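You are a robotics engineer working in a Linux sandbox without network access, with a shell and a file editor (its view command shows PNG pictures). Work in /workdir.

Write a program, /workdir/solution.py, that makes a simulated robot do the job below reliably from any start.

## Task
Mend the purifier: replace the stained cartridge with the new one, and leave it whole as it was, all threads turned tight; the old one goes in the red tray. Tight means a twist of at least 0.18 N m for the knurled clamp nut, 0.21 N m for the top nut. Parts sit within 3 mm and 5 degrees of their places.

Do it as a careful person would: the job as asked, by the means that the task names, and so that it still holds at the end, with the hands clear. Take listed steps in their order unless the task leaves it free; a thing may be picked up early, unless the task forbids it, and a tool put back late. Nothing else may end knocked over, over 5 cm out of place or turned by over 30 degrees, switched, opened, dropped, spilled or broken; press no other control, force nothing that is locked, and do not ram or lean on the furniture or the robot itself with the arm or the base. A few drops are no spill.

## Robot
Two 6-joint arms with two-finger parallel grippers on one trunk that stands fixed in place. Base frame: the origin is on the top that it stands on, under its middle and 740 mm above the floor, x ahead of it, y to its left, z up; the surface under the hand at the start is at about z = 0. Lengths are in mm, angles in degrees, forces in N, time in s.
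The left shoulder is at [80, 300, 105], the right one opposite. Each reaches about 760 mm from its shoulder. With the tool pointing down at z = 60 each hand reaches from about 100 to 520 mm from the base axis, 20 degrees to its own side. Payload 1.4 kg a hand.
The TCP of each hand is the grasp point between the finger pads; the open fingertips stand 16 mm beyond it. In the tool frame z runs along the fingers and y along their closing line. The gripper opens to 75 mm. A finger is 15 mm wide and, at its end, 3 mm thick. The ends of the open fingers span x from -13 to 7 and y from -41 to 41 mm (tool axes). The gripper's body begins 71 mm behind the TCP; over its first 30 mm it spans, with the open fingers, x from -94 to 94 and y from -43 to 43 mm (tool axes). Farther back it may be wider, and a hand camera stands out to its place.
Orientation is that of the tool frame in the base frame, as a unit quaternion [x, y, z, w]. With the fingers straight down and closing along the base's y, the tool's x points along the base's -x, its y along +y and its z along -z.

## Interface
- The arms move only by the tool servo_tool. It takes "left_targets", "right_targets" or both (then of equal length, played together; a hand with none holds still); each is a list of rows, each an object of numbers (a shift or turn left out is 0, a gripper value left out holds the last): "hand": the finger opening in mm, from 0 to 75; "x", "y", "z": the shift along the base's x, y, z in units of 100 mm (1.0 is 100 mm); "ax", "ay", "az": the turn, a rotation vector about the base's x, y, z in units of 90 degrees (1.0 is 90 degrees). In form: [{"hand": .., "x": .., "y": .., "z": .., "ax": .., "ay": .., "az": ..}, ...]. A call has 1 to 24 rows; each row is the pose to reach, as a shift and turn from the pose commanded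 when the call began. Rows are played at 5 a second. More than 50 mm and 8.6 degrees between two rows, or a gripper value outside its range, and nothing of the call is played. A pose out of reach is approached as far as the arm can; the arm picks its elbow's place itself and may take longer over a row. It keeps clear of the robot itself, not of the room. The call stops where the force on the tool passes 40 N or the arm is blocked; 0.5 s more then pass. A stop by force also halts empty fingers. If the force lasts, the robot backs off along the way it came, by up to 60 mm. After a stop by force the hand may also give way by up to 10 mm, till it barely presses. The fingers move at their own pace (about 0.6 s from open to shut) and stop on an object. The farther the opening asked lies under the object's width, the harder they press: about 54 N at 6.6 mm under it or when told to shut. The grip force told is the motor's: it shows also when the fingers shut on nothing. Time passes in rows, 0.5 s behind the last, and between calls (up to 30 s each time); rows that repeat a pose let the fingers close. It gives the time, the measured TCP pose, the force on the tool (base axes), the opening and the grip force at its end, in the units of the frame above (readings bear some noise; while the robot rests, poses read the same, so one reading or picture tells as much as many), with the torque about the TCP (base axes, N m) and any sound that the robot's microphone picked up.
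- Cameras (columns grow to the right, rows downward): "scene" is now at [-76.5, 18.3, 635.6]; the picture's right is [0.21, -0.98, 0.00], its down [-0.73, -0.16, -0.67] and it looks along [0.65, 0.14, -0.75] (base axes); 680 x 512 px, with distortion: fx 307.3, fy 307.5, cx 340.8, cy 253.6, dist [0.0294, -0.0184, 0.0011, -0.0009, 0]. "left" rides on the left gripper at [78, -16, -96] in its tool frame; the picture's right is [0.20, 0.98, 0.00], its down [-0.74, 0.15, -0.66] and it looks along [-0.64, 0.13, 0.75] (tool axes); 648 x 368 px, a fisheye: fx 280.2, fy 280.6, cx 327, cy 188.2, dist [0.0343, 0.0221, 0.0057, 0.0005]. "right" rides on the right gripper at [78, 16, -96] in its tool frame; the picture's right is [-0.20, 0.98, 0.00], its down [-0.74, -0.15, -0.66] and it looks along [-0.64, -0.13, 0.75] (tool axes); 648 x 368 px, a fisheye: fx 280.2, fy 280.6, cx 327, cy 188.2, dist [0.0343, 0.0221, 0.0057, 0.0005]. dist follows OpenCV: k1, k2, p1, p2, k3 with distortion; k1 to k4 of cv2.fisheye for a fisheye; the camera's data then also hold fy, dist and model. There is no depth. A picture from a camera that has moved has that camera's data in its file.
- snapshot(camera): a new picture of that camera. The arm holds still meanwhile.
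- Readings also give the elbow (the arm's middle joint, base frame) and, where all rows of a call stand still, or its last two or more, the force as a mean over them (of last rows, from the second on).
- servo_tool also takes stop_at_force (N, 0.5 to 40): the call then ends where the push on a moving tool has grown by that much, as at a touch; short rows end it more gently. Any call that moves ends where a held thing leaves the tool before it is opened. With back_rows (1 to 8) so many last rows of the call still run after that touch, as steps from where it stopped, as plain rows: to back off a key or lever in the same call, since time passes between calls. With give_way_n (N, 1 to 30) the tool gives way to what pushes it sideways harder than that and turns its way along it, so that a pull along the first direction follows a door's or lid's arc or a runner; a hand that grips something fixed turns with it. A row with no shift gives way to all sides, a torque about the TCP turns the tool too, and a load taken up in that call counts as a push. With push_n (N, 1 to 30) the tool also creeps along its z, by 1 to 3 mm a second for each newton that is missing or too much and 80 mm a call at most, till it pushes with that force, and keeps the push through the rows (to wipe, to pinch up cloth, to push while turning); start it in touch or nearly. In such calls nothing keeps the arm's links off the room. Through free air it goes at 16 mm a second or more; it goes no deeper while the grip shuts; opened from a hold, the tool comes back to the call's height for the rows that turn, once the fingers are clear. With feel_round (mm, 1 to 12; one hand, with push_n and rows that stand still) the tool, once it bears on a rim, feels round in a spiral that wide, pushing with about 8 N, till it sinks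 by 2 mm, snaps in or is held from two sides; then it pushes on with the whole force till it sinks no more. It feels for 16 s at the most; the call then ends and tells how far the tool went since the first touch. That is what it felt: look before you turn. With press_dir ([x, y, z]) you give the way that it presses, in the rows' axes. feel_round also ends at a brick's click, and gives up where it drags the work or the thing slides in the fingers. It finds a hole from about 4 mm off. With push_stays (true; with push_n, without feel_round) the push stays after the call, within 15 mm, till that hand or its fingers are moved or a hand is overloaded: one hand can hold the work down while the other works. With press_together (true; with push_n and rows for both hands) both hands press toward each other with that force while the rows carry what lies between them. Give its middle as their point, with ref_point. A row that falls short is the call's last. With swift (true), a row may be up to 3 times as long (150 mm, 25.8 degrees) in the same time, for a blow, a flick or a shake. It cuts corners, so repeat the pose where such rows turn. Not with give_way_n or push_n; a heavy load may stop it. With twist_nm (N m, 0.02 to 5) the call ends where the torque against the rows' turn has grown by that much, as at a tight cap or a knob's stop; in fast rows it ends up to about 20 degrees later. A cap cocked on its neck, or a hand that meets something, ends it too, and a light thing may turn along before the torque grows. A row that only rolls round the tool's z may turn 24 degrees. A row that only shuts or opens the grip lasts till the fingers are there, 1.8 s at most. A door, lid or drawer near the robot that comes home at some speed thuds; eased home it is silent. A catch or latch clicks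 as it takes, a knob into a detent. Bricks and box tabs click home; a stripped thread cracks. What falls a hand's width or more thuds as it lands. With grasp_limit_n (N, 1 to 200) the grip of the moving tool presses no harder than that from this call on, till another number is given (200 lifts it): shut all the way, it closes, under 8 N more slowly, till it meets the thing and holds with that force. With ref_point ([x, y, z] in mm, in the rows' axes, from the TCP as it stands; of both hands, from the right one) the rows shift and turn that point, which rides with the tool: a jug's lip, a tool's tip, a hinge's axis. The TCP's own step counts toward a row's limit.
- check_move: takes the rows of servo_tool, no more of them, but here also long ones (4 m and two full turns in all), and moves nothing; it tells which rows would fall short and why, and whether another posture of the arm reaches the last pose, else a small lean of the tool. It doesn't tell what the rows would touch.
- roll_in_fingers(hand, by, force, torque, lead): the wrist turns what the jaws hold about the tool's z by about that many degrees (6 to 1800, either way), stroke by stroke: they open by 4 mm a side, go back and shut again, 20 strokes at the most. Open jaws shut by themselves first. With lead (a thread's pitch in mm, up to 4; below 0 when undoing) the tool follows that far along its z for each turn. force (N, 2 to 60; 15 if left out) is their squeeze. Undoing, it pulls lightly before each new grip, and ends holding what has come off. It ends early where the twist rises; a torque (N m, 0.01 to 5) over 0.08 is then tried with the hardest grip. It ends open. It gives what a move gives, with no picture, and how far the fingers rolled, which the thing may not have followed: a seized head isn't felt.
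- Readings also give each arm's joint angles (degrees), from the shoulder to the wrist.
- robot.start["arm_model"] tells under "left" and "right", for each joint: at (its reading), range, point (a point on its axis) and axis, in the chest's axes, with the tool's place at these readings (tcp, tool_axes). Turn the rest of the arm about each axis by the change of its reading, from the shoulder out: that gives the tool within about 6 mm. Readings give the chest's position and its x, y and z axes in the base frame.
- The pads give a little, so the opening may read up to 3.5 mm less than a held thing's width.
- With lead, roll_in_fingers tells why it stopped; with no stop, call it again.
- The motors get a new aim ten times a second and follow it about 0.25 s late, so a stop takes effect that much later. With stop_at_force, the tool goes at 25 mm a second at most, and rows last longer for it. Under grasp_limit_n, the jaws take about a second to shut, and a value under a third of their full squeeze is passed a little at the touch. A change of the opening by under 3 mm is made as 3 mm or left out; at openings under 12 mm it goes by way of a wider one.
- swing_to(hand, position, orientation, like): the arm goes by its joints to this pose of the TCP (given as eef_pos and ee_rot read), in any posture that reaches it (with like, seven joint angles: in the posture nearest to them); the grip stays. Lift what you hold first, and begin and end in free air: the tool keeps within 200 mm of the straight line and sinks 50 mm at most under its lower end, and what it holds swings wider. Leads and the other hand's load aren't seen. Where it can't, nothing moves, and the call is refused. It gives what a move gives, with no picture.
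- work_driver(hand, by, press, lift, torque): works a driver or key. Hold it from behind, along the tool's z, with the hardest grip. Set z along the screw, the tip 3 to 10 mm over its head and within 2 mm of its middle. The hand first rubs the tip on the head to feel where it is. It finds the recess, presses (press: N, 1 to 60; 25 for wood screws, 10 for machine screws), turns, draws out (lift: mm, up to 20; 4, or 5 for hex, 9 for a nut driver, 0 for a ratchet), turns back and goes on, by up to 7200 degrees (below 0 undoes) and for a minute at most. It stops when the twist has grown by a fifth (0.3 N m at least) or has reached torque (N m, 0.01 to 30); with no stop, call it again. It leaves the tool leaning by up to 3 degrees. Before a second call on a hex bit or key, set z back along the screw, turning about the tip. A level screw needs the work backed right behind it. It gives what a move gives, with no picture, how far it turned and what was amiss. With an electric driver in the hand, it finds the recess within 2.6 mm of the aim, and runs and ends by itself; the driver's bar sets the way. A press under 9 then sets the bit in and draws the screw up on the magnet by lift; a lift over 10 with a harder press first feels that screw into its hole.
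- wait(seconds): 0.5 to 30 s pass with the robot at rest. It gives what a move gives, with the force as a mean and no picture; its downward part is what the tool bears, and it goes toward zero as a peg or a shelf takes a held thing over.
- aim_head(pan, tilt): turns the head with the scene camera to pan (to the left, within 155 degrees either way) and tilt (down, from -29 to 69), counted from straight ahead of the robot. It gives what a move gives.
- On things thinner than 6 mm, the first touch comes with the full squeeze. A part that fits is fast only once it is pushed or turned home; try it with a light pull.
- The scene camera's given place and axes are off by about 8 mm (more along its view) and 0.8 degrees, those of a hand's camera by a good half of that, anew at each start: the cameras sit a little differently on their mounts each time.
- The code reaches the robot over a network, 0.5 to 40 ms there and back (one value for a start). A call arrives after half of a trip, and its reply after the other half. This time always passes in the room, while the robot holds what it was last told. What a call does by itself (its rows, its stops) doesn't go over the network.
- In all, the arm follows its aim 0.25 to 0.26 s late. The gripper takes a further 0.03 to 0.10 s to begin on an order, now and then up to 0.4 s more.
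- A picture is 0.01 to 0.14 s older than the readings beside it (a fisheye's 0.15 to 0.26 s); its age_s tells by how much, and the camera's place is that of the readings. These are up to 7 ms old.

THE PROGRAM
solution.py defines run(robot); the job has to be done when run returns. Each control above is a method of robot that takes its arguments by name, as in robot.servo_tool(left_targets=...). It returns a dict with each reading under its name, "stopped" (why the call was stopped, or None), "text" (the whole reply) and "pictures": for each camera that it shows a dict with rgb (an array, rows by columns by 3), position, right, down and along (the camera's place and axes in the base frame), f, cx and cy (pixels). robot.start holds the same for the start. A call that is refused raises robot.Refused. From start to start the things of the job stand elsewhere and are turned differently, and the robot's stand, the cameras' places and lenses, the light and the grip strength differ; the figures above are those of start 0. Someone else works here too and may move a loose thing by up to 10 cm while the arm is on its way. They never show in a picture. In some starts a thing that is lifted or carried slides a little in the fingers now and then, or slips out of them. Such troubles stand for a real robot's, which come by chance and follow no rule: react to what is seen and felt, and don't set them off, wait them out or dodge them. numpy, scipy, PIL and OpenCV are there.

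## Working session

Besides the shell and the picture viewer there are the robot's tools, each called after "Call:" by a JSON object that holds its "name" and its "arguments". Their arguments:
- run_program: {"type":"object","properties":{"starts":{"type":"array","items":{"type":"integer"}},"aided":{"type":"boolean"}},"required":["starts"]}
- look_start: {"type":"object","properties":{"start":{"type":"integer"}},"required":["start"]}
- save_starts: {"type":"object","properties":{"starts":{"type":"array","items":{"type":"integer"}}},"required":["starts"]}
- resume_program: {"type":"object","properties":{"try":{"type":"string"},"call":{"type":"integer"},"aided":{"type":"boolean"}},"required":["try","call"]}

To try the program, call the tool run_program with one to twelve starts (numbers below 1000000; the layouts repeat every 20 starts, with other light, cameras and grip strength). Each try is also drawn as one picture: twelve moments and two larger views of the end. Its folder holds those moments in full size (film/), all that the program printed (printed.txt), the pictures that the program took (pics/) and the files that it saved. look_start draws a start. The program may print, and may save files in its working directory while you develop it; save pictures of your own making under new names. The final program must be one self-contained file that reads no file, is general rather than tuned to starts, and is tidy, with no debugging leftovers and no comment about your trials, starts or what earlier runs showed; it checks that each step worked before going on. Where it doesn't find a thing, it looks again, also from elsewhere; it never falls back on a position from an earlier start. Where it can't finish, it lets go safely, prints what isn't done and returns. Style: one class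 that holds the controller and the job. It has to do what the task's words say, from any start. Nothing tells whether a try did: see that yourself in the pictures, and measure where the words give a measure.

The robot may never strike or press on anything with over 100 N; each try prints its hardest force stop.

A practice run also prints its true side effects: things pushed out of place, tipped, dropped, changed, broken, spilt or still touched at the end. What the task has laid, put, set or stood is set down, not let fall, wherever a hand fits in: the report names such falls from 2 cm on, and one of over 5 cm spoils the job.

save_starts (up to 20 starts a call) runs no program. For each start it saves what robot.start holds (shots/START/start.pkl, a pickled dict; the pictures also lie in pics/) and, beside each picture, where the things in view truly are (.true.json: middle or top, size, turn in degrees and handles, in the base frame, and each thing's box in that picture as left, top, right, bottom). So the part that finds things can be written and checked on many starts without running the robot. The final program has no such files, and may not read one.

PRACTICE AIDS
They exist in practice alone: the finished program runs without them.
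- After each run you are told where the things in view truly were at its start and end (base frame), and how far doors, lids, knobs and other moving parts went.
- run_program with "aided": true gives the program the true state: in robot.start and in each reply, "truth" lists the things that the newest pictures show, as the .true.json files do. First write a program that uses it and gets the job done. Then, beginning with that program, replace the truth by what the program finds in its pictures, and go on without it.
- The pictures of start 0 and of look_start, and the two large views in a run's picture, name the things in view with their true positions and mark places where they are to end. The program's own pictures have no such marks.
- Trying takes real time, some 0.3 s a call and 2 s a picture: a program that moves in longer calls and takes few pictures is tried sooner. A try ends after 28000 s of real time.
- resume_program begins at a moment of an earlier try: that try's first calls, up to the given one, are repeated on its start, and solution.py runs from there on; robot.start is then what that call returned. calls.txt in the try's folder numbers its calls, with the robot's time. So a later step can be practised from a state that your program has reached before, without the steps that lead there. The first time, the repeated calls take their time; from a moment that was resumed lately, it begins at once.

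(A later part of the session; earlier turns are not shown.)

```bash
cd /workdir/src; cat d_find.py e_arm.py
```

```text
# ---------------------------------------------------------------- finding things

def outlines(view, solids, placed):
    """The solids' outlines in the picture with their colours, the farthest first."""
    eye = moved(inv(placed), view.pose[:3, 3])
    ordered = sorted(solids, key=lambda solid: -norm(solid.core.mean(0) - eye))
    return [(pixels(view, moved(placed, silhouette(solid, eye, 3.0)[0])), solid.colour) for solid in ordered]


def open_pixels(view, screens):
    """A mask of the pixels that show neither the hand's own fingers nor one of the screens."""
    height, width = view.image.shape[:2]
    spots = np.mgrid[0:height:4, 0:width:4][::-1].reshape(2, -1).T + 1.5
    clear = in_frame(view, spots, 0)
    if view.tool is not None:
        path = view.pose[:3, 3] + rays(view, spots)[:, None] * np.arange(50, 180, 3.0)[:, None]
        clear &= finger_distance(moved(inv(view.tool), path), view.opening).min(1) > 1.5
    mask = np.kron(clear.reshape(-(-height // 4), -1), np.ones((4, 4))).astype(np.uint8)[:height, :width].copy()
    for placed, solids in screens:
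        if (placed[:3, 3] - view.pose[:3, 3]) @ view.pose[:3, 2] > 30:
            for outline, _ in outlines(view, solids, placed):
                cv2.fillPoly(mask, [np.int32(np.round(outline))], 0)
    return mask > 0


def resemblance(view, solids, placed, usable):
    """From 0 to 1, how well the colours in and round the body's outline agree with it."""
    drawn = outlines(view, solids, placed)
    corners = np.vstack([outline for outline, _ in drawn])
    rim = int(np.clip(0.12 * np.ptp(corners, axis=0).min(), 2, 12))
    left, top = np.maximum(np.floor(corners.min(0)).astype(int) - rim - 1, 0)
    right, bottom = np.maximum(np.ceil(corners.max(0)).astype(int) + rim + 2, 0)
    window = np.s_[top:bottom, left:right]
    labels = np.zeros(usable[window].shape, np.uint8)
    if not labels.size:
        return 0.0
    for label, (outline, _) in enumerate(drawn, 1):
        cv2.fillPoly(labels, [np.int32((outline - [left, top]) * 16)], label, shift=4)
    scores, areas = [], []
    for label, (_, colour) in enumerate(drawn, 1):
        inside = (labels == label) & usable[window]
        if colour and inside.sum() > 5:
            around = cv2.dilate(inside.astype(np.uint8), np.ones((2 * rim + 1,) * 2)) > 0
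            around &= (labels == 0) & usable[window]
            likeness = view.colours[colour][window]
            spill = likeness[around].mean() if around.any() and colour != "table" else 0.0
            scores.append(likeness[inside].mean() * (1 - 0.8 * spill))
            areas.append(inside.sum())
    whole = cv2.contourArea(cv2.convexHull(corners.astype(np.float32)))
    return np.average(scores, weights=np.sqrt(areas)) * min(1.0, 1.8 * sum(areas) / whole) if scores else 0.0


def stances_of(name):
    """The poses that a part can rest in on a level top."""
    size = PARTS[name]
    lying = [pose(size.radius * UP, [0, 0, yaw]) @ pose(turn=[0, 90, 0]) for yaw in range(0, 360, 15)]
    return [pose(size.height / 2 * UP), *lying]


def find_body(view, solids, stances, floor_at, screens=(), last=None):
    """Fit the body at its last place and at patches of its first solid's colour; the fits, best first.

    floor_at gives the height that the body would rest on at a place, or None where it can't be."""
    usable, eye, key = open_pixels(view, screens), view.pose[:3, 3], solids[0]
    mask = ((view.colours[key.colour] > 0.45) & usable).astype(np.uint8)
    _, _, sizes, middles = cv2.connectedComponentsWithStats(cv2.morphologyEx(mask, cv2.MORPH_OPEN, np.ones((2, 2))))
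    guesses = [] if last is None else [(resemblance(view, solids, last, usable), last)]
    for area, ray in zip(sizes[1:, cv2.CC_STAT_AREA], rays(view, middles)[1:]):
        trials = []
        for stance in stances if ray[2] < -0.2 else []:
            middle = moved(stance, key.core.mean(0))
            floor = floor_at(eye + ray * (middle[2] - eye[2]) / ray[2])
            if floor is not None:
                distance = (middle[2] + floor - eye[2]) / ray[2]
                placed = pose(eye + ray * distance - middle) @ stance
                if 0.06 < area / (np.ptp(key.core, axis=0).max() * view.lens.focal[0] / distance) ** 2 < 3:
                    trials.append((resemblance(view, solids, placed, usable), placed))
        trials.sort(key=lambda trial: -trial[0])
        guesses += trials[:2] + [trial for trial in trials[2:] if trial[1][2, 2] > 0.9][:1]
    fits = []
    for score, placed in sorted(guesses, key=lambda guess: -guess[0])[:5]:
        if score > 0.15:
            size = np.ptp(np.vstack([solid.core for solid in solids]), axis=0).max()
            scale = size * view.lens.focal[0] / norm(placed[:3, 3] - eye)
            reaches = [reach for reach in (16, 12, 9, 6) if reach < scale / 4] + [4, 3, 2, 2]
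            prior = spread([15, 15, 0.5 if view.tool is None else 4], [0.7, 0.7, 12])
            fit = fit_body(view, solids, placed, prior, screens, reaches=reaches)
            fit.score = resemblance(view, solids, fit.pose, usable) * min(1.0, 0.4 + fit.support)
            fits.append(fit)
    return sorted(fits, key=lambda fit: -fit.score)


def find_leaflet(view):
    """The pose of the leaning leaflet, from the nearest long line between table and white, or None."""
    along = np.arange(-205, 206, 10.0)
    fronts, middles = np.mgrid[330:580:5, -400:451:25].reshape(2, -1)
    found = []
    for yaw in range(-24, 25, 2):
        def shown(colour, back, height):
            line = moved(pose(turn=[0, 0, yaw]), np.c_[np.full_like(along, back), along, np.full_like(along, height)])
            return sampled(view.colours[colour], pixels(view, np.c_[fronts, middles, 0 * fronts][:, None] + line))

        scores = np.mean(shown("table", -9, 0) * shown("white", 5, 7) * (0.5 + 0.5 * shown("white", 110, 150)), 1)
        found += [(score, front, middle, yaw) for score, front, middle in zip(scores, fronts, middles) if score > 0.35]
    if not found:
        return None
    _, front, middle, yaw = max(found, key=lambda line: line[0] - line[1] / 600)
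    return pose([front, middle, 0], [0, 0, yaw]) @ pose(turn=[0, LEAFLET_LEAN, 0])


def bare_table(view, points, screens=()):
    """Which points of the table the view shows as bare, and which it shows at all."""
    spots = pixels(view, points)
    seen = sampled(open_pixels(view, screens).astype(np.float32), spots) > 0.9
    return seen & (sampled(view.colours["table"], spots) > 0.4), seen


# ---------------------------------------------------------------- the arms

JOINTS = [0, 1, 3, 4, 5, 6]
# An arm's error is a sum of joint offsets, sag of four joints, an offset of the tool, an offset
# of the base, and play that holds only near the present posture. These are their deviations.
PLAY = np.array([0.8, 0.8, 0.8, 0.3, 0.3, 0.3])
BACKLASH = 0.4
ERROR_SPREAD = np.r_[0.7, 0.7, 0.7, 1.5, 1.5, 2.5, [0.6] * 4, [1.5] * 3, [0.4] * 3, 12, 12, 2, 1.5, PLAY]


def make_arm(start, hand):
    model, chest = start["arm_model"][hand], np.array(start["chest position"])
    tool = pose(np.array(model["tcp"]) + chest)
    tool[:3, :3] = Rotation.from_matrix(np.array(model["tool_axes"]).T).as_matrix()
    points = np.array(model["point"])[JOINTS] + chest
    return Record(rest=np.array(model["at"])[JOINTS], limits=np.array(model["range"])[JOINTS], tool=tool,
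                  points=points, axes=unit(np.array(model["axis"])[JOINTS]), base=points[0] * [1, 1, 0],
                  side=1 if hand == "left" else -1, mount=MOUNTS[hand], joints=np.array(model["at"])[JOINTS],
                  error=np.zeros(len(ERROR_SPREAD)), doubt=np.diag(ERROR_SPREAD ** 2))


def forward(arm, joints):
    """The tool's pose at these joint angles, with a point on each joint's axis and that axis."""
    chain, points, axes = np.eye(4), np.empty((6, 3)), np.empty((6, 3))
    for k, (point, axis, angle) in enumerate(zip(arm.points, arm.axes, joints - arm.rest)):
        points[k], axes[k] = chain[:3, :3] @ point + chain[:3, 3], chain[:3, :3] @ axis
        step = pose(point, axis * angle)
        step[:3, 3] -= step[:3, :3] @ point
        chain = chain @ step
    return chain @ arm.tool, points, axes


def error_slopes(tool, points, axes):
    """How each term of the arm's error shifts and turns the tool; the first six are the joints'."""
    slopes = np.zeros((6, len(ERROR_SPREAD)))
    slopes[:3, :6], slopes[3:, :6] = np.radians(np.cross(axes, tool[:3, 3] - points)).T, axes.T
    levers = tool[:3, 3] - 100 * tool[:3, 2] - points
    load = axes[:, 1] * levers[:, 0] - axes[:, 0] * levers[:, 1]
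    slopes[:, 6:10] = slopes[:, 1:5] * load[1:5] / [300, 300, 100, 100]
    slopes[:3, 10:13] = slopes[3:, 13:16] = tool[:3, :3]
    slopes[:3, 16:19], slopes[:, 20:] = np.eye(3), np.eye(6)
    slopes[[0, 1, 5], 19] = np.radians(-tool[1, 3]), np.radians(tool[0, 3] - 280), 1
    return slopes


def true_tool(arm, joints):
    """Where the tool is believed to be at these joint readings, with the error and its slopes."""
    tool, points, axes = forward(arm, joints)
    slopes = error_slopes(tool, points, axes)
    error = slopes[:, :-6] @ arm.error[:-6] + play_kept(joints - arm.joints) * arm.error[-6:]
    return Record(pose=nudged(tool, error, tool[:3, 3]), error=error, slopes=slopes, points=points)


def solve_joints(arm, target, guess=None, margin=2.0):
    """The joint readings that truly put the tool at the target, or None if it is out of reach."""
    facing = -arm.side * bearing(target[:3, 3] - arm.base)
    joints = np.array([facing, 0, 90, 60, 90, 0] if guess is None else guess, float)
    weights = np.array([1, 1, 1, 3.5, 3.5, 3.5])
    for _ in range(16):
        tool = true_tool(arm, joints)
        turn = np.degrees(cv2.Rodrigues(target[:3, :3] @ tool.pose[:3, :3].T)[0][:, 0])
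        miss = weights * np.r_[target[:3, 3] - tool.pose[:3, 3], turn]
        if norm(miss) < 0.2:
            room = np.minimum(joints - arm.limits[:, 0], arm.limits[:, 1] - joints)
            return joints if room.min() > margin else None
        slopes = weights[:, None] * tool.slopes[:, :6]
        step = np.linalg.solve(slopes.T @ slopes + 0.01 * np.eye(6), slopes.T @ miss)
        joints += step * min(1, 35 / np.abs(step).max())
    return None


def play_kept(travel):
    """The play found in one posture says less the farther the joints turn from it."""
    return np.exp(-norm(travel) / 40)


def track_joints(arm, joints):
    kept = np.r_[np.ones(len(arm.error) - 6), np.full(6, play_kept(joints - arm.joints))]
    arm.joints, arm.error = joints, arm.error * kept
    arm.doubt = arm.doubt * np.outer(kept, kept) + np.diag((1 - kept ** 2) * ERROR_SPREAD ** 2)


def share_of(fit, prior, slopes, doubt):
    """A Kalman update: the part of a fit's change that falls to one of its causes, and the doubt left of it."""
    gain = doubt @ slopes.T @ inv(prior)
    return gain @ fit.change, doubt - gain @ (prior - fit.covariance) @ gain.T


def hand_pose(point, heading, pitch):
    """The tool with its grip point here, its fingers down and leaning by pitch toward the heading."""
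    return pose(point, [0, 0, heading]) @ pose(turn=[0, 180 - pitch, 0]) @ pose(-GRIP_POINT)


def heading_of(tool):
    return bearing(tool[:3, 1]) - 90


def grip_of(name, pitch):
    """The pose in tool axes of an upright part that is gripped at this pitch."""
    return inv(hand_pose((PARTS[name].height / 2 - PARTS[name].grip) * UP, 0, pitch))


def holding_upright(grip, middle, heading):
    """The tool's pose that has a part with this grip upright with its middle here."""
    return pose(middle, [0, 0, heading - heading_of(inv(grip))]) @ inv(grip)


def wide_for(name):
    return min(75.0, 2 * PARTS[name].radius + 22)


def lifted(transform, height):
    return pose(height * UP) @ transform


def hand_spheres(arm, opening):
    """Spheres (x, y, z, radius) that cover the hand: those of the fingers, and those of the rest."""
    finger = np.array([[1, 1, 9, 6], [-3, 2, -3, 9], [-8, 4, -20, 12], [-26, 4, -24, 10], [-6, 12, -48, 15],
                       [-42, 9, -50, 14], [-78, 10, -72, 15]]) + [0, opening / 2, 0, 0]
    body = [[x, y, -88, 20] for x in (-74, -35, 5) for y in (-45, 0, 45)]
    body += [[0, 0, -135, 36], [0, 0, -185, 42], [45, 0, -125, 22], [84, -17 * arm.side, -104, 30]]
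    return np.vstack([finger, finger * [1, -1, 1, 1]]), np.array(body, float)


def clearances(tools, spheres, obstacles):
    """For each of the tool's poses, how far the spheres stay from the obstacles."""
    centres = np.array([moved(tool, spheres[:, :3]) for tool in tools])
    gaps = [solid.distance(local) for placed, solids in obstacles for local in [moved(inv(placed), centres)]
            for solid in solids]
    return (np.min(gaps, axis=0) - spheres[:, 3]).min(1)


def steps_between(first, last, length, angle):
    """Poses on the straight way from the first to the last, no farther apart than length and angle."""
    shift, turn = last[:3, 3] - first[:3, 3], turn_of(last @ inv(first))
    count = int(max(norm(shift) / length, norm(turn) / angle)) + 1
    return [nudged(first, np.r_[shift, turn] * k / count, first[:3, 3]) for k in range(1, count + 1)]


def joint_steps(arm, first, last, length, angle):
    """Like steps_between, along the straight way in joint angles."""
    count = 1
    while True:
        tools = [true_tool(arm, joints).pose for joints in np.linspace(first, last, count + 1)]
        excess = max(max(norm(b[:3, 3] - a[:3, 3]) / length, norm(turn_of(b @ inv(a))) / angle)
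                     for a, b in zip(tools, tools[1:]))
        if excess <= 1:
            return tools[1:]
        count = int(count * excess) + 1
```

```bash
cd /workdir/src; cat f_class.py
```

```text
# ---------------------------------------------------------------- the job

class Mender:
    """Drives the robot through the job. A step that goes wrong raises RuntimeError and is tried again."""

    def __init__(self, robot):
        self.robot, self.reading = robot, dict(robot.start)
        self.arms = {hand: make_arm(robot.start, hand) for hand in HANDS}
        self.aims = {hand: self.read_pose(hand) for hand in HANDS}
        self.purifier = self.tray = self.leaflet = self.held = self.dropped = self.retried = None
        self.drift = np.zeros((3, 3))
        self.stack, self.above_seat = ["old cartridge", *ORDER[1:]], 0.0
        self.loose, self.fitted = {}, []
        self.spots, self.surveyed = np.zeros((0, 3)), False

    # ------------------------------------------------------------ moving

    def call(self, control, **arguments):
        reply = getattr(self.robot, control)(**arguments)
        self.reading.update(reply)
        for hand, arm in self.arms.items():
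            track_joints(arm, np.array(self.reading[hand + "_joint angles"])[JOINTS])
        return reply

    def read_pose(self, hand):
        result = pose(self.reading[hand + "_eef_pos"])
        result[:3, :3] = Rotation.from_quat(self.reading[hand + "_ee_rot"]).as_matrix()
        return result

    def opening(self, hand):
        return self.reading[hand + "_gripper_width"]

    def tool(self, hand):
        """Where the hand truly is, as far as known."""
        arm, read = self.arms[hand], self.read_pose(hand)
        return nudged(read, true_tool(arm, arm.joints).error, read[:3, 3])

    def play(self, hand, targets, openings=None, touching=False, **options):
        """Pass through these true poses, one a row; openings maps rows to finger openings.

        A hand that is touching something is off its aim, so its rows count from the aim, not the reading."""
        arm, joints = self.arms[hand], self.arms[hand].joints
        aims = []
        for target in targets:
            joints = solve_joints(arm, target, joints, margin=-3)
            if joints is None:
                raise RuntimeError(f"the {hand} hand can't reach")
            aims.append(nudged(target, -true_tool(arm, joints).error, target[:3, 3]))
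        origin = self.aims[hand] if touching else self.read_pose(hand)
        for first in range(0, len(aims), 24):
            rows = []
            for index, aim in enumerate(aims[first:first + 24], first):
                change = np.r_[(aim[:3, 3] - origin[:3, 3]) / 100, turn_of(aim @ inv(origin)) / 90]
                rows.append(dict(zip(("x", "y", "z", "ax", "ay", "az"), change.tolist())))
                if openings and index in openings:
                    rows[-1]["hand"] = float(openings[index])
            reply = self.call("servo_tool", **{hand + "_targets": rows}, **options)
            origin = self.aims[hand] = self.read_pose(hand) if reply["stopped"] else aim
            self.check_hold(hand, reply["stopped"] or "")
            if reply["stopped"]:
                return reply["stopped"]
        return None

    def check_hold(self, hand, stop):
        held = self.held
        if held and held.hand == hand and ("left the tool" in stop or self.opening(hand) < PARTS[held.name].width - 5):
            self.held, self.dropped = None, Record(name=held.name, hand=hand, pose=self.tool(hand) @ held.grip)
            raise RuntimeError(f"the {held.name} slipped out of the fingers")

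    def slide(self, hand, target, step=25.0, **options):
        """Go straight to the target by so many mm a row."""
        return self.play(hand, [*steps_between(self.tool(hand), target, step, 6), target], **options)

    def settle(self, hand, target, tolerance=0.6):
        """Go straight to the target through free air, and make up for the arm's sag."""
        for _ in range(3):
            miss = inv(target) @ self.tool(hand)
            if norm(miss[:3, 3]) < tolerance and norm(turn_of(miss)) < tolerance:
                break
            if self.slide(hand, target):
                raise RuntimeError(f"the {hand} hand was stopped")

    def trim(self, hand, axes=1):
        """Let the free hand's later aims make up for half of its present miss along and about these axes."""
        aim, read = self.aims[hand], self.read_pose(hand)
        miss = np.r_[read[:3, 3] - aim[:3, 3], turn_of(read @ inv(aim))]
        self.aims[hand] = nudged(aim, np.clip(miss, -2, 2) * axes / 2, aim[:3, 3])

    def set_fingers(self, hand, opening, **options):
        self.call("servo_tool", **{hand + "_targets": [{"hand": float(opening)}]}, **options)

    def obstacles(self, hand, ignored=()):
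        """What this hand must keep clear of; ignored may name loose parts, the "stack" and the "tray"."""
        other = self.tool("right" if hand == "left" else "left")
        things = [(np.eye(4), MAST), (other, [box([-95, -65, -230], [110, 65, 15], None)]),
                  (pose(self.arms[hand].base), ARM_BASE)]
        things += [(placed, PARTS[name].solids) for name, placed in self.loose.items() if name not in ignored]
        if self.purifier is not None:
            tower = [] if "stack" in ignored else [cylinder(30, 0, self.purifier_top(), None)]
            things.append((self.purifier, [FOOT, *SPOUTS, *tower]))
        if self.tray is not None and "tray" not in ignored:
            things.append((self.tray, TRAY))
        if self.leaflet is not None:
            things.append((self.leaflet, LEAFLET))
        return things

    def room(self, hand, tools, opening, ignored=(), load=None):
        """For each pose, the gap between the hand with its load and the things round it."""
        fingers, body = hand_spheres(self.arms[hand], opening)
        spheres = np.vstack([fingers, body])
        if load:
            points = moved(load.grip, np.vstack([solid.core[::6] for solid in PARTS[load.name].solids]))
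            spheres = np.vstack([spheres, np.c_[points, np.zeros(len(points))]])
        above_table = clearances(tools, body, [(np.eye(4), [box([-900, -900, -500], [900, 900, 8], None)])])
        return np.minimum(clearances(tools, spheres, self.obstacles(hand, ignored)), above_table)

    def waypoints(self, hand, tool, joints, height, draw_in):
        """Joint angles that rise from this pose toward the height, and then perhaps draw the hand in."""
        arm, points = self.arms[hand], [joints]
        for rise in np.arange(20, height - tool[2, 3] + 20, 20):
            higher = solve_joints(arm, lifted(tool, rise), points[-1])
            if higher is None:
                break
            points = [joints, higher]
        if draw_in:
            outward = tool[:3, 3] * [1, 1, 0] - arm.base
            place = arm.base + unit(outward) * np.clip(norm(outward), 260, 330) + height * UP
            points.append(solve_joints(arm, hand_pose(place, bearing(outward), 38)))
        return [point for point in points if point is not None]

    def leave_rod(self, hand):
        """If the fingers or their load are round the rod, lift them straight off it."""
        for _ in range(4):
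            tool = self.tool(hand)
            if self.purifier is None or norm(tool[:2, 3] - self.purifier[:2, 3]) > 35:
                return
            lowest = self.underside() if self.held and self.held.hand == hand else tool[2, 3] - 18
            rise = self.purifier_top() + 10 - lowest
            if rise < 6:
                return
            if self.slide(hand, lifted(tool, rise), 12):
                break
        raise RuntimeError(f"the {hand} hand is caught on the rod")

    def purifier_top(self):
        return 152 + self.above_seat if "top nut" in self.stack else ROD_TIP

    def travel(self, hand, goal, opening=None):
        """Go to the goal by the lowest route that keeps clear of everything."""
        self.leave_rod(hand)
        arm, start = self.arms[hand], self.tool(hand)
        end = solve_joints(arm, goal, margin=0)
        if end is None:
            raise RuntimeError(f"the {hand} hand can't reach")
        load, routes = self.held if self.held and self.held.hand == hand else None, []
        for height, draw_in in ((0, False), (150, False), (210, False), (280, False), (290, True)):
            route = self.waypoints(hand, start, arm.joints, height, draw_in)
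            route += self.waypoints(hand, goal, end, height, draw_in)[::-1]
            tools = [start] + [tool for a, b in zip(route, route[1:]) for tool in joint_steps(arm, a, b, 15, 8)]
            gaps = self.room(hand, tools, max(opening or 0, self.opening(hand)), load=load)
            way = np.r_[0, np.cumsum([norm(b[:3, 3] - a[:3, 3]) for a, b in zip(tools, tools[1:])])]
            wanted = np.minimum(28, np.minimum(gaps[0] + 0.15 * way, gaps[-1] + 0.15 * (way[-1] - way)))
            routes.append((np.min(gaps - wanted), route))
            if routes[-1][0] > -2:
                break
        _, route = max(routes, key=lambda option: option[0])
        tools = [tool for a, b in zip(route, route[1:]) for tool in joint_steps(arm, a, b, 40, 7.5)]
        if self.play(hand, [*tools, goal], None if opening is None else {0: opening}):
            raise RuntimeError(f"the {hand} hand was stopped on its way")
        self.settle(hand, goal, 3.0)
        if norm(self.tool(hand)[:3, 3] - goal[:3, 3]) > 8:
            raise RuntimeError(f"the {hand} hand fell short")

    def lookout(self, hand, azimuth=10.0, turn=0.0, reach=215.0):
        """A pose above everything from which the hand's camera overlooks the table."""
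        arm = self.arms[hand]
        place = moved(pose(arm.base, [0, 0, arm.side * azimuth]), [reach, 0, 190])
        return hand_pose(place, arm.side * (azimuth + turn), 16 + (reach - 215) / 15)

    def rest(self, hand):
        if norm(self.tool(hand)[:3, 3] - self.lookout(hand)[:3, 3]) > 30:
            self.travel(hand, self.lookout(hand), 75)

    # ------------------------------------------------------------ seeing

    def look(self, camera):
        picture = self.call("snapshot", camera=camera)["pictures"][camera]
        if camera == "scene":
            return make_view(picture, given_pose(picture))
        tool = self.tool(camera)
        return make_view(picture, tool @ self.arms[camera].mount, tool, self.opening(camera))

    def calibrate(self, hand):
        """Find how the camera sits on the hand from where the fingers show in its picture."""
        arm, fits = self.arms[hand], []
        for opening in (75, 45, 60):
            self.set_fingers(hand, opening)
            view = self.look(hand)
            edges = finger_edges(view)
            prior = spread([2.5, 2.5, 6], 0.3, view.pose)
            fit = fit_edges(view, lambda *_: edges, view.tool, prior, view.pose[:3, 3], (24, 12, 12, 8, 5, 3, 2, 2))
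            if fit.support > 0.7:
                fits.append(inv(fit.pose) @ view.pose)
        if not fits:
            raise RuntimeError(f"the {hand} camera doesn't show the fingers")
        change = np.mean([np.r_[fit[:3, 3] - arm.mount[:3, 3], turn_of(fit @ inv(arm.mount))] for fit in fits], 0)
        arm.mount = nudged(arm.mount, change, arm.mount[:3, 3])

    def purifier_solids(self):
        """The solids of the purifier as it stands; a topmost part that is off its seat is left out."""
        names = self.stack[:-1] if self.above_seat else self.stack
        if "housing" in self.stack:
            return FRAME[:2] + FRAME[4:] + [solid for name in names[3:] for solid in seated(name)]
        return FRAME + [solid for name in names for solid in seated(name)]

    def screens(self, view, ignored=()):
        """The known things that may hide others in this view."""
        things = [(placed, PARTS[name].solids) for name, placed in self.loose.items() if name not in ignored]
        if self.purifier is not None and "stack" not in ignored:
            things.append((self.purifier, self.purifier_solids()))
        if self.held and view.tool is not None and self.held.name not in ignored:
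            things.append((self.tool(self.held.hand) @ self.held.grip, PARTS[self.held.name].solids))
        return things

    def sight_purifier(self, hand, view):
        """Correct the arm's error, the view's pose and the purifier's drift by where the purifier shows.

        Gives the number of edge points that agree, or 0 if it isn't made out."""
        arm, foot = self.arms[hand], self.purifier[:3, 3]
        arm.doubt[-6:-3, -6:-3] += BACKLASH ** 2 * np.eye(3)
        slopes, drifts = true_tool(arm, arm.joints).slopes, np.eye(6)[:, [0, 1, 5]]
        drifts[:3, 2] = np.radians(np.cross(UP, view.tool[:3, 3] - foot))
        prior = slopes @ arm.doubt @ slopes.T + drifts @ self.drift @ drifts.T
        reach = 60 if np.trace(prior[:3, :3]) > 40 else 16
        screens = [screen for screen in self.screens(view, ["stack"])
                   if norm(screen[0][:2, 3] - view.pose[:2, 3]) < norm(foot[:2] - view.pose[:2, 3]) + 60]
        fit = fit_body(view, self.purifier_solids(), self.purifier, prior, screens, view.tool[:3, 3],
                       (reach, 12, 8, 5, 3, 2, 2))
        if fit.support < 0.5 or fit.count < (25 if fit.support > 0.7 and reach < 20 else 50):
            return 0
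        correction, arm.doubt = share_of(fit, prior, -slopes, arm.doubt)
        (x, y, yaw), self.drift = share_of(fit, prior, drifts, self.drift)
        arm.error += correction
        self.purifier = nudged(self.purifier, np.array([x, y, 0, 0, 0, yaw]), foot)
        view.tool = self.tool(hand)
        view.pose = view.tool @ arm.mount
        return fit.count

    def spot_on_rod(self, name, view):
        """Whether the view shows the part on top of the others on the rod; notes how far above its seat."""
        size, usable = PARTS[name], open_pixels(view, self.screens(view, ["stack", name]))
        seat, found = self.purifier @ pose((size.seat + size.height / 2) * UP), []
        for height in (0, *np.subtract(size.ledges, size.seat)):
            fit = fit_body(view, size.solids, lifted(seat, height), spread([1, 1, 3], 1), [(self.purifier, FRAME)],
                           reaches=(9, 6, 4, 3, 2, 2))
            found.append((fit.support * resemblance(view, size.solids, fit.pose, usable), fit.pose[2, 3] - seat[2, 3]))
        score, height = max(found)
        if score > 0.3:
            self.above_seat = height
        return score > 0.3

    def measure_grip(self, view):
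        """Find how the held part now sits in the fingers."""
        held, size = self.held, PARTS[self.held.name]
        pivot, fits = moved(view.tool, GRIP_POINT), []
        for swing, doubt in ((0, 1.5), (0, 8), (-15, 8), (15, 8), (-35, 10), (35, 10)):
            start = nudged(view.tool @ held.grip, np.r_[0, 0, 0, swing * view.tool[:3, 1]], pivot)
            fits.append(fit_body(view, size.solids, start, spread([4, 1, 4], [1, doubt, 1], view.tool), pivot=pivot))
            if fits[-1].support > 0.65:
                break
        best = max(fits, key=lambda fit: fit.support)
        if best.support > 0.4:
            held.grip = inv(view.tool) @ pose(HELD_DEPTH * unit(best.pose[:3, 3] - view.pose[:3, 3])) @ best.pose
        return best.support > 0.4

    def floor_at(self, point):
        """The height of what a thing would rest on here; None off the table or under the leaflet."""
        point = point * [1, 1, 0]
        if not (40 < point[0] < 620 and abs(point[1]) < 620):
            return None
        if self.leaflet is not None and LEAFLET[0].distance(moved(inv(self.leaflet), point)) < -15:
            return None
        if self.purifier is not None and FOOT.distance(moved(inv(self.purifier), point + 11 * UP)) < 0:
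            return 23.0
        return 2.0

    def spot_part(self, name, view):
        """Look for a loose part in this view and note where it is."""
        size, last = PARTS[name], self.loose.get(name)
        fits = find_body(view, size.solids, stances_of(name), self.floor_at, self.screens(view, [name]), last)
        for fit in fits:
            if size.height < 2 * size.radius and abs(fit.pose[2, 2]) < 0.7:
                fit.score *= 0.7
            elif last is not None and norm(fit.pose[:3, 3] - last[:3, 3]) < 10 and fit.support > 0.5:
                fit.score += 0.15
        fits.sort(key=lambda fit: -fit.score)
        if not fits or fits[0].score < 0.45:
            return False
        middle, axis = fits[0].pose[:3, 3], fits[0].pose[:3, 2]
        if abs(axis[2]) > 0.7:
            self.loose[name] = pose(middle)
        else:
            axis = -axis if last is not None and axis @ last[:3, 2] < 0 else axis
            self.loose[name] = pose(middle, [0, 0, bearing(axis)]) @ pose(turn=[0, 90, 0])
        return True

    def spot_tray(self, view):
        stances = [pose(turn=[0, 0, yaw]) for yaw in range(0, 180, 15)]
        fits = find_body(view, TRAY, stances, self.floor_at, self.screens(view), self.tray)
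        if not fits or fits[0].score < 0.6:
            return False
        self.tray = pose(fits[0].pose[:3, 3] * [1, 1, 0], [0, 0, bearing(fits[0].pose[:3, 0])])
        return True

    def spot_purifier(self, view):
        solids = [solid for name in self.stack[3:] for solid in seated(name)][::-1] + [FOOT]
        if "top nut" not in self.stack:
            solids = self.purifier_solids()
        stances = [pose(turn=[0, 0, yaw]) for yaw in range(0, 180, 15)]
        fits = find_body(view, solids, stances, lambda point: self.floor_at(point) and 2.0)
        if not fits or fits[0].score < 0.55:
            return False
        self.purifier = pose(fits[0].pose[:3, 3] * [1, 1, 0], [0, 0, bearing(fits[0].pose[:3, 0])])
        return True

    def viewpoints(self):
        """Views of the table from one place after another."""
        free = [hand for hand in HANDS if not self.held or self.held.hand != hand]
        for hand in free:
            self.rest(hand)
        yield from (self.look(camera) for camera in ("scene", *free))
        for pan in (25, -25, 0):
            self.call("aim_head", pan=pan, tilt=52)
            yield self.look("scene")
        for azimuth, turn in ((-25, 0), (-50, -30), (-30, 45), (35, 15), (10, -60)):
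            for hand in free:
                self.travel(hand, self.lookout(hand, azimuth, turn), 75)
                view = self.look(hand)
                if self.purifier is not None:
                    self.sight_purifier(hand, view)
                yield view
                self.rest(hand)

    def seek(self, name, spot):
        if not any(spot(view) for view in self.viewpoints()):
            raise RuntimeError(f"the {name} is nowhere to be seen")

    def seek_part(self, name):
        self.seek(name, lambda view: self.spot_part(name, view))

    def seek_purifier(self, hand):
        """Find the purifier again when it isn't where it was."""
        self.seek("purifier", self.spot_purifier)
        self.drift = 200 * DRIFT
        self.face_purifier(hand)
        raise RuntimeError("the purifier was not where it was expected")

    def survey(self):
        """Calibrate the hands, find the things of the job and map the bare table."""
        self.call("aim_head", pan=0, tilt=52)
        for hand in HANDS:
            if self.tool(hand)[2, 3] < 150:
                self.slide(hand, pose([-70, 0, 25]) @ self.tool(hand), 35)
            self.travel(hand, self.lookout(hand))
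            self.calibrate(hand)
        self.seek("purifier", self.spot_purifier)
        view = self.look("scene")
        self.leaflet = find_leaflet(view)
        grid = np.stack([*np.mgrid[60:561:10, -540:541:10], np.zeros((51, 109))], -1)
        bare = cv2.medianBlur(bare_table(view, grid)[0].astype(np.uint8), 3)
        margin = 10 * cv2.distanceTransform(np.pad(bare, 1), cv2.DIST_L2, 5)[1:-1, 1:-1]
        self.spots = grid[::2, ::2][margin[::2, ::2] >= 50]
        if not self.spot_tray(view):
            self.seek("red tray", self.spot_tray)
        if not self.spot_part("new cartridge", view):
            self.seek_part("new cartridge")
        for hand in HANDS:
            self.face_purifier(hand)
            self.rest(hand)
        self.surveyed = True

    def face_purifier(self, hand):
        """Take this hand's bearings on the purifier from a safe distance."""
        arm = self.arms[hand]
        toward = self.purifier[:3, 3] - arm.base
        for turn, back in ((0, 110), (20, 110), (-20, 60)):
            self.travel(hand, self.lookout(hand, arm.side * bearing(toward), turn, np.clip(norm(toward) - back, 215, 330)))
            if self.sight_purifier(hand, self.look(hand)):
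                return
        raise RuntimeError(f"the {hand} camera doesn't make out the purifier")
```

```bash
cd /workdir/src; cat g_handle.py h_rod.py
```

```text
    # ------------------------------------------------------------ planning

    def on_rod(self, name):
        """A place: where the part's middle is, how far it is lifted from there, and what it may be near."""
        size = PARTS[name]
        return Record(middle=self.purifier[:3, 3] + (size.seat + size.height / 2) * UP,
                      rise=ROD_TIP + 14 - size.seat, ignored=["stack", name], turning=size.lead > 0)

    def on_table(self, name, middle):
        return Record(middle=middle, rise=PARTS[name].grip + 32, ignored=[name], turning=False)

    def in_tray(self, name):
        return Record(middle=self.tray[:3, 3] + (TRAY_FLOOR + PARTS[name].height / 2) * UP,
                      rise=55, ignored=["tray", name], turning=False)

    def swing(self, hand, name, grip, middle, heading):
        """The headings between which the hand can turn a nut here."""
        arm, ends = self.arms[hand], []
        for sense in (-1, 1):
            joints, reached = None, heading
            for trial in heading + sense * np.arange(0, 81, 8):
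                tool = holding_upright(grip, middle + 10 * UP, trial)
                joints = solve_joints(arm, tool, joints, margin=4)
                if joints is None or self.room(hand, [lifted(tool, -10)], 45, ["stack", name])[0] < 10:
                    break
                reached = trial
            ends.append(reached)
        return ends

    def plan_place(self, hand, name, grip, place):
        """The best heading for having the part upright at the place: the tool's pose and a cost, or None."""
        arm, best = self.arms[hand], None
        outward = place.middle * [1, 1, 0] - arm.base
        for offset in sorted(range(-165, 181, 15), key=abs) if norm(outward) < 600 else []:
            if best and best.cost < abs(offset) / 10:
                break
            tool = holding_upright(grip, place.middle, bearing(outward) + offset)
            if moved(tool, [0, 0, 100])[:2] @ unit(outward)[:2] < tool[:2, 3] @ unit(outward)[:2] - 45:
                continue
            joints = solve_joints(arm, tool, margin=4)
            if joints is None or solve_joints(arm, lifted(tool, place.rise), joints) is None:
                continue
            tools = [lifted(tool, rise) for rise in np.linspace(0, place.rise, 4)]
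            gap = self.room(hand, tools, wide_for(name), place.ignored).min()
            cost = abs(offset) / 10 + max(0, 30 - gap) ** 2 / 40
            if gap > 3 and (not best or cost < best.cost):
                best = Record(hand=hand, grip=grip, tool=tool, cost=cost)
        if best:
            best.cost += max(0, norm(outward) - 330) / 25
        if best and place.turning:
            first, last = self.swing(hand, name, grip, place.middle, heading_of(best.tool))
            best.cost += 2000 / (last - first + 1) - 12
        return best

    def plan_carry(self, name, *places):
        """The hand, grip and tool pose at the first place that suit all the places best, or None."""
        options = []
        for hand in HANDS:
            for pitch in (20, 26, 32, 38, 44, 14):
                plans, cost = [], abs(pitch - 20) / 3
                for place in places:
                    if all(plans) and all(cost < option[0] for option in options):
                        plans.append(self.plan_place(hand, name, grip_of(name, pitch), place))
                        cost += plans[-1].cost if plans[-1] else np.inf
                if len(plans) == len(places) and all(plans):
                    options.append((cost, plans[0]))
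        return min(options, key=lambda option: option[0])[1] if options else None

    def plan_parking(self, hand, name, grip, fetcher):
        """A bare spot of the table for the part, clear of everything and handy for the hand that fetches it."""
        size, spots = PARTS[name], self.spots
        gaps = clearances([pose(spot + 15 * UP) for spot in spots], np.zeros((1, 4)), self.obstacles(hand, [name]))
        reach = {side: norm(spots - self.arms[side].base, axis=1) for side in (hand, fetcher)}
        costs = np.maximum(0, 100 + size.radius - gaps) / 6 + norm(spots - self.purifier[:3, 3], axis=1) / 70
        costs += sum(np.maximum(0, np.abs(distance - 310) - 40) / 8 for distance in reach.values())
        usable = (gaps > size.radius + 35) & (reach[hand] > 190) & (reach[hand] < 480)
        best = None
        for index in [k for k in np.argsort(costs) if usable[k]][:40]:
            if best and best.cost < costs[index] + 2:
                break
            place = self.on_table(name, spots[index] + size.height / 2 * UP)
            plan = self.plan_place(hand, name, grip, place)
            if plan and (not best or plan.cost + costs[index] < best.cost):
                best = Record(place=place, tool=plan.tool, cost=plan.cost + costs[index])
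        return best

    def plan_standing(self, name, fetcher):
        """A grip on a lying part from which a quarter turn about the closing line stands it up, or None."""
        size, lying, options = PARTS[name], self.loose[name], []
        for hand in HANDS:
            for down in (lying[:3, 2], -lying[:3, 2]):
                point = lying[:3, 3] - down * max(0, size.height / 2 - 16) + 2 * UP
                for pitch in (38, 32, -42, -50, -58):
                    tool = hand_pose(point, bearing(down * pitch), pitch)
                    joints = solve_joints(self.arms[hand], tool, margin=4)
                    if joints is None or solve_joints(self.arms[hand], lifted(tool, 70), joints) is None:
                        continue
                    gap = self.room(hand, [lifted(tool, rise) for rise in (0, 25, 50)], wide_for(name), [name]).min()
                    grip = inv(tool) @ pose(lying[:3, 3], [0, 0, bearing(down)]) @ pose(turn=[0, -90, 0])
                    parking = self.plan_parking(hand, name, grip, fetcher) if gap > 3 else None
                    if parking:
                        cost = parking.cost + max(0, 30 - gap) ** 2 / 40 + np.abs(joints[4:] - [90, 0]).sum() / 30
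                        options.append(Record(hand=hand, grip=grip, tool=tool, cost=cost))
        return min(options, key=lambda option: option.cost, default=None)

    # ------------------------------------------------------------ taking and setting down

    def begin(self, plan, rise, name):
        """Bring the planned hand, open, above its part; the other one makes way."""
        self.rest("right" if plan.hand == "left" else "left")
        self.travel(plan.hand, lifted(plan.tool, rise), wide_for(name))

    def shut(self, hand, name, grip):
        self.set_fingers(hand, 0)
        if abs(self.opening(hand) - PARTS[name].width) > 4:
            self.set_fingers(hand, wide_for(name))
            raise RuntimeError(f"the fingers missed the {name}")
        self.held = Record(name=name, hand=hand, grip=grip)

    def let_go(self, rise):
        """Open the fingers and lift them clear."""
        hand, name, self.held = self.held.hand, self.held.name, None
        self.set_fingers(hand, wide_for(name))
        self.slide(hand, lifted(self.tool(hand), rise), 12)

    def take(self, name, plan):
        """Close in on a loose part, looking on the way, and lift it. False if it has to be planned anew."""
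        hand, planned, rise = plan.hand, self.loose[name], PARTS[name].grip + 32
        self.begin(plan, rise, name)
        for height, allowed in ((rise, 30), (0, 7)):
            before = self.loose[name]
            seen = self.spot_part(name, self.look(hand))
            change = inv(before) @ self.loose[name]
            if not seen or norm(change[:3, 3]) > allowed or tilt_of(change) > 15:
                self.slide(hand, lifted(self.tool(hand), rise - height))
                if not seen:
                    self.seek_part(name)
                return False
            target = self.loose[name] @ inv(planned) @ plan.tool
            if height:
                self.settle(hand, lifted(target, height), 2.0)
            self.settle(hand, target, 2.0 if height else 0.8)
        self.shut(hand, name, plan.grip)
        del self.loose[name]
        self.slide(hand, lifted(target, rise), 12)
        self.measure_grip(self.look(hand))
        return True

    def press_down(self, hand, target, deepest):
        """Sink to the target and on till the hand stops following; how far above the target it bears."""
        for depth in np.arange(2, deepest + 1, 4):
            self.slide(hand, lifted(target, -depth), 4, touching=depth > 2)
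            height = self.tool(hand)[2, 3] - target[2, 3]
            if height + depth > 2.5:
                return height
        return -np.inf

    def set_down(self, place, heading):
        """Stand the held part at the place, which it is already above, and let go."""
        hand, name = self.held.hand, self.held.name
        target = holding_upright(self.held.grip, place.middle, heading)
        self.settle(hand, lifted(target, 7), 1.5)
        if not -9 < self.press_down(hand, target, 12) < 6:
            self.slide(hand, lifted(target, place.rise))
            return False
        self.loose[name] = pose((self.tool(hand) @ self.held.grip)[:3, 3])
        self.let_go(place.rise)
        return True

    def park(self, fetcher=None):
        """Stand the held part on a bare spot of the table."""
        hand, name = self.held.hand, self.held.name
        for attempt in range(6):
            plan = self.plan_parking(hand, name, self.held.grip, fetcher or hand)
            if plan is None:
                break
            self.travel(hand, lifted(plan.tool, plan.place.rise))
            view = self.look(hand)
            self.measure_grip(view)
            patch = plan.place.middle * [1, 1, 0] + np.vstack([circle(radius, 0, 24) for radius in (10, 25, 40)])
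            bare, seen = bare_table(view, patch, self.screens(view))
            if (attempt > 2 or bare.sum() >= 0.85 * seen.sum()) and self.set_down(plan.place, heading_of(plan.tool)):
                return
            self.spots = self.spots[norm(self.spots - plan.place.middle * [1, 1, 0], axis=1) > 60]
        raise RuntimeError(f"there is no room to set the {name} down")

    def hand_for(self, name, place):
        plan = self.plan_carry(name, place)
        if plan is None:
            raise RuntimeError(f"no hand can take the {name} to its place")
        return plan.hand

    def stand_up(self, name, destination):
        """Stand a lying part on its end."""
        fetcher = self.hand_for(name, destination)
        for _ in range(6):
            if tilt_of(self.loose[name]) < 45:
                return
            plan = self.plan_standing(name, fetcher)
            if plan is None:
                self.seek_part(name)
            elif self.take(name, plan):
                self.park(fetcher)
        raise RuntimeError(f"the {name} could not be stood up")

    def pick_up(self, name, destination):
        """Get a loose part upright into a hand that can take it to the destination."""
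        for _ in range(8):
            if tilt_of(self.loose[name]) > 45:
                self.stand_up(name, destination)
            source = self.on_table(name, self.loose[name][:3, 3])
            direct = self.plan_carry(name, source, destination)
            plan = direct or self.plan_carry(name, source)
            if plan is None:
                self.seek_part(name)
            elif self.take(name, plan):
                if direct:
                    return
                self.park(self.hand_for(name, destination))
        raise RuntimeError(f"the {name} could not be picked up")

    def discard(self):
        """Stand the held part in the red tray, or park it for a hand that can."""
        hand, name = self.held.hand, self.held.name
        for _ in range(4):
            place = self.in_tray(name)
            plan = self.plan_place(hand, name, self.held.grip, place)
            if plan is None:
                return self.park(self.hand_for(name, place))
            self.travel(hand, lifted(plan.tool, place.rise))
            view = self.look(hand)
            self.measure_grip(view)
            if not self.spot_tray(view):
                self.seek("red tray", self.spot_tray)
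            elif norm(self.in_tray(name).middle - place.middle) < 25:
                if self.set_down(self.in_tray(name), heading_of(plan.tool)):
                    return self.spot_part(name, self.look(hand)) or self.seek_part(name)
        raise RuntimeError(f"the {name} could not be set in the tray")

    # ------------------------------------------------------------ working on the rod

    def on_axis(self, underside, heading):
        """The tool's pose that has the held part upright on the rod's axis with its underside at this height."""
        middle = self.purifier[:3, 3] + (underside + PARTS[self.held.name].height / 2) * UP
        return holding_upright(self.held.grip, middle, heading)

    def underside(self):
        return (self.tool(self.held.hand) @ self.held.grip)[2, 3] - PARTS[self.held.name].height / 2

    def grip_on_rod(self, name, *destinations):
        """Grip the topmost part of the purifier, if possible with a hand that reaches the destinations."""
        size, place = PARTS[name], self.on_rod(name)
        plan = self.plan_carry(name, place, *destinations) or self.plan_carry(name, place)
        if plan is None:
            raise RuntimeError(f"no hand can get at the {name}")
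        hand, heading = plan.hand, heading_of(plan.tool)
        rise = self.purifier_top() + 22 - (size.seat + size.height - size.grip)
        while solve_joints(self.arms[hand], lifted(plan.tool, rise)) is None:
            rise -= 4
        self.begin(plan, rise, name)
        view = self.look(hand)
        if not self.sight_purifier(hand, view):
            self.seek_purifier(hand)
        if self.above_seat:
            self.spot_on_rod(name, view)

        def target():
            return holding_upright(plan.grip, self.on_rod(name).middle + self.above_seat * UP, heading)

        self.settle(hand, lifted(target(), rise - self.above_seat), 2.0)
        self.settle(hand, target(), 2.0)
        self.sight_purifier(hand, self.look(hand))
        self.settle(hand, target(), 0.6)
        self.shut(hand, name, plan.grip)
        return heading

    def turn(self, nut, heading, bias, pace=22.0, **options):
        """Turn the gripped nut till the hand has this heading, leaning on it upward by bias mm."""
        hand, size = self.held.hand, PARTS[self.held.name]
        lead = size.lead / 360
        turns = np.linspace(0, heading - nut.heading, int(abs(heading - nut.heading) / pace) + 2)[1:]
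        targets = [self.on_axis(nut.height + bias + lead * turn, nut.heading + turn) for turn in (*turns, turns[-1])]
        stopped = self.play(hand, targets, touching=True, swift=pace > 8, **options)
        turned = turns[-1] / 2 + wrapped(heading_of(self.tool(hand)) - nut.heading - turns[-1] / 2)
        nut.heading, nut.height, nut.turned = nut.heading + turned, nut.height + lead * turned, nut.turned + turned
        self.above_seat, self.drift = nut.height - size.seat, self.drift + DRIFT / 4
        return stopped

    def regrip(self, nut, heading):
        """Open the fingers round the nut, swing to this heading and grip it again."""
        hand, size = self.held.hand, PARTS[self.held.name]
        back = np.linspace(nut.heading, heading, int(abs(heading - nut.heading) / 22) + 2)
        targets = [self.on_axis(nut.height, turn) for turn in (nut.heading, *back, heading, heading)]
        if self.play(hand, targets, {1: size.width + 10, len(targets) - 1: 0}, touching=True, swift=True):
            raise RuntimeError(f"the {hand} hand was stopped")
        self.trim(hand, np.eye(6)[2])
        nut.heading = heading

    def start_turning(self, heading):
        """The state of the gripped nut, with the headings between which the hand can turn it."""
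        held = self.held
        first, last = self.swing(held.hand, held.name, held.grip, self.on_rod(held.name).middle, heading)
        return Record(heading=heading, height=self.underside(), turned=0.0, first=first, last=last)

    def unscrew(self, heading):
        """Turn the gripped nut back, at the last with a light pull, till it comes away."""
        nut, size = self.start_turning(heading), PARTS[self.held.name]
        for stroke in range(45):
            if stroke:
                self.regrip(nut, nut.first)
            self.turn(nut, nut.last, 8 if self.above_seat > 4 * size.lead else 1)
            if self.underside() > nut.height + 4.5:
                back = np.linspace(nut.heading, heading, int(abs(heading - nut.heading) / 7) + 2)
                self.play(self.held.hand, [self.on_axis(nut.height + 9, turn) for turn in back], touching=True)
                return
        raise RuntimeError(f"the {self.held.name} doesn't come off")

    def pull_off(self, name, *destinations):
        """Get the topmost part off the rod and into a hand."""
        heading = self.grip_on_rod(name, *destinations)
        hand = self.held.hand
        if PARTS[name].lead:
            self.unscrew(heading)
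        self.stack.remove(name)
        self.above_seat, self.drift = 0.0, self.drift + DRIFT
        if self.slide(hand, self.on_axis(ROD_TIP + 14, heading), 12, touching=True):
            raise RuntimeError(f"the {name} sticks")
        self.measure_grip(self.look(hand))

    def take_aim(self):
        """Look where the held part and the purifier are; how many of the purifier's edge points showed."""
        view = self.look(self.held.hand)
        self.measure_grip(view)
        return self.sight_purifier(self.held.hand, view)

    def bring_over_rod(self, name):
        """Fetch a loose part and hold it just above the rod; the hand's heading."""
        place = self.on_rod(name)
        self.pick_up(name, place)
        plan = self.plan_place(self.held.hand, name, self.held.grip, place)
        if plan is None:
            raise RuntimeError(f"the {name} sits badly in the fingers")
        hand, heading = plan.hand, heading_of(plan.tool)
        for back, aside in ((0, 0), (70, 70), (70, -70), (100, 0), (0, 70), (0, -70)):
            vantage = pose(moved(pose(turn=[0, 0, heading]), [-back, aside, place.rise])) @ plan.tool
            in_reach = solve_joints(self.arms[hand], vantage, solve_joints(self.arms[hand], plan.tool)) is not None
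            if not back and not aside or in_reach and self.room(hand, [vantage], 60, load=self.held)[0] > 12:
                self.travel(hand, vantage)
                if self.take_aim() >= 90:
                    break
        else:
            self.park()
            self.seek_purifier(hand)
        self.settle(hand, self.on_axis(ROD_TIP + 13, heading), 1.5)
        self.take_aim()
        for _ in range(2):
            self.play(hand, [self.on_axis(ROD_TIP + height, heading) for height in (11, 11, 8, 5)], touching=True)
            self.trim(hand)
        return heading

    def lower_on_rod(self, heading, rest):
        """Lower the held part till it bears at this height.

        Where it catches on an edge it is rubbed to and fro, which takes it over the rod's middle."""
        hand, rubs, looked_at = self.held.hand, 0, np.inf
        while rubs < 16 and (height := self.underside()) > PARTS[self.held.name].seat - 6:
            self.play(hand, [self.on_axis(height - depth, heading) for depth in (3.5, 7)], touching=True)
            if self.underside() < height - 2:
                continue
            if self.underside() < looked_at - 3 or rubs % 4 == 0:
                self.take_aim()
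                looked_at = self.underside()
            if self.underside() < rest + 2:
                return
            pressed = self.on_axis(self.underside() - 5.5, heading)
            way = moved(pose(turn=[0, 0, heading + 112.5 * rubs]), [3.5 + rubs / 6, 0, 0])
            self.play(hand, [pose(share * way) @ pressed for share in (-0.5, -1, -0.5, 0, 0.5, 1, 0.5, 0)], touching=True)
            rubs += 1
        raise RuntimeError(f"the {self.held.name} doesn't go down the rod")

    def screw_on(self, heading, free_turns):
        """Run the held nut down its thread and tighten it, till it withstands the twist twice running."""
        nut, withstood = self.start_turning(heading), False
        for stroke in range(45):
            if stroke:
                self.regrip(nut, nut.last)
            before, slowly = nut.turned, withstood or nut.turned < -360 * free_turns
            end, pace = (max(nut.first, nut.heading - 110), 5) if slowly else (nut.first, 22)
            stopped = "torque" in (self.turn(nut, end, -3, pace, twist_nm=TWIST) or "")
            if stopped and withstood and before - nut.turned < 40:
                return
            withstood = stopped
        raise RuntimeError(f"the {self.held.name} doesn't get tight")

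    def put_on(self, name):
        """Bring a part down the rod to its seat, a nut screwed tight, and see that it is there."""
        size, fetched = PARTS[name], name not in self.stack
        self.retried = None if fetched else name
        heading = self.bring_over_rod(name) if fetched else self.grip_on_rod(name)
        hand = self.held.hand
        self.lower_on_rod(heading, size.seat + THREAD_TURNS * size.lead)
        self.stack += [name] if fetched else []
        self.above_seat, self.drift = self.underside() - size.seat, self.drift + DRIFT
        if size.lead:
            self.screw_on(heading, THREAD_TURNS - 1.2 if fetched else -1)
        self.let_go(self.purifier_top() + 22 - (size.seat + size.height - size.grip))
        view = self.look(hand)
        self.sight_purifier(hand, view)
        if not self.spot_on_rod(name, view) or abs(self.above_seat) > 2:
            raise RuntimeError(f"the {name} is not on its seat")
        self.above_seat = 0.0
        self.fitted.append(name)
```

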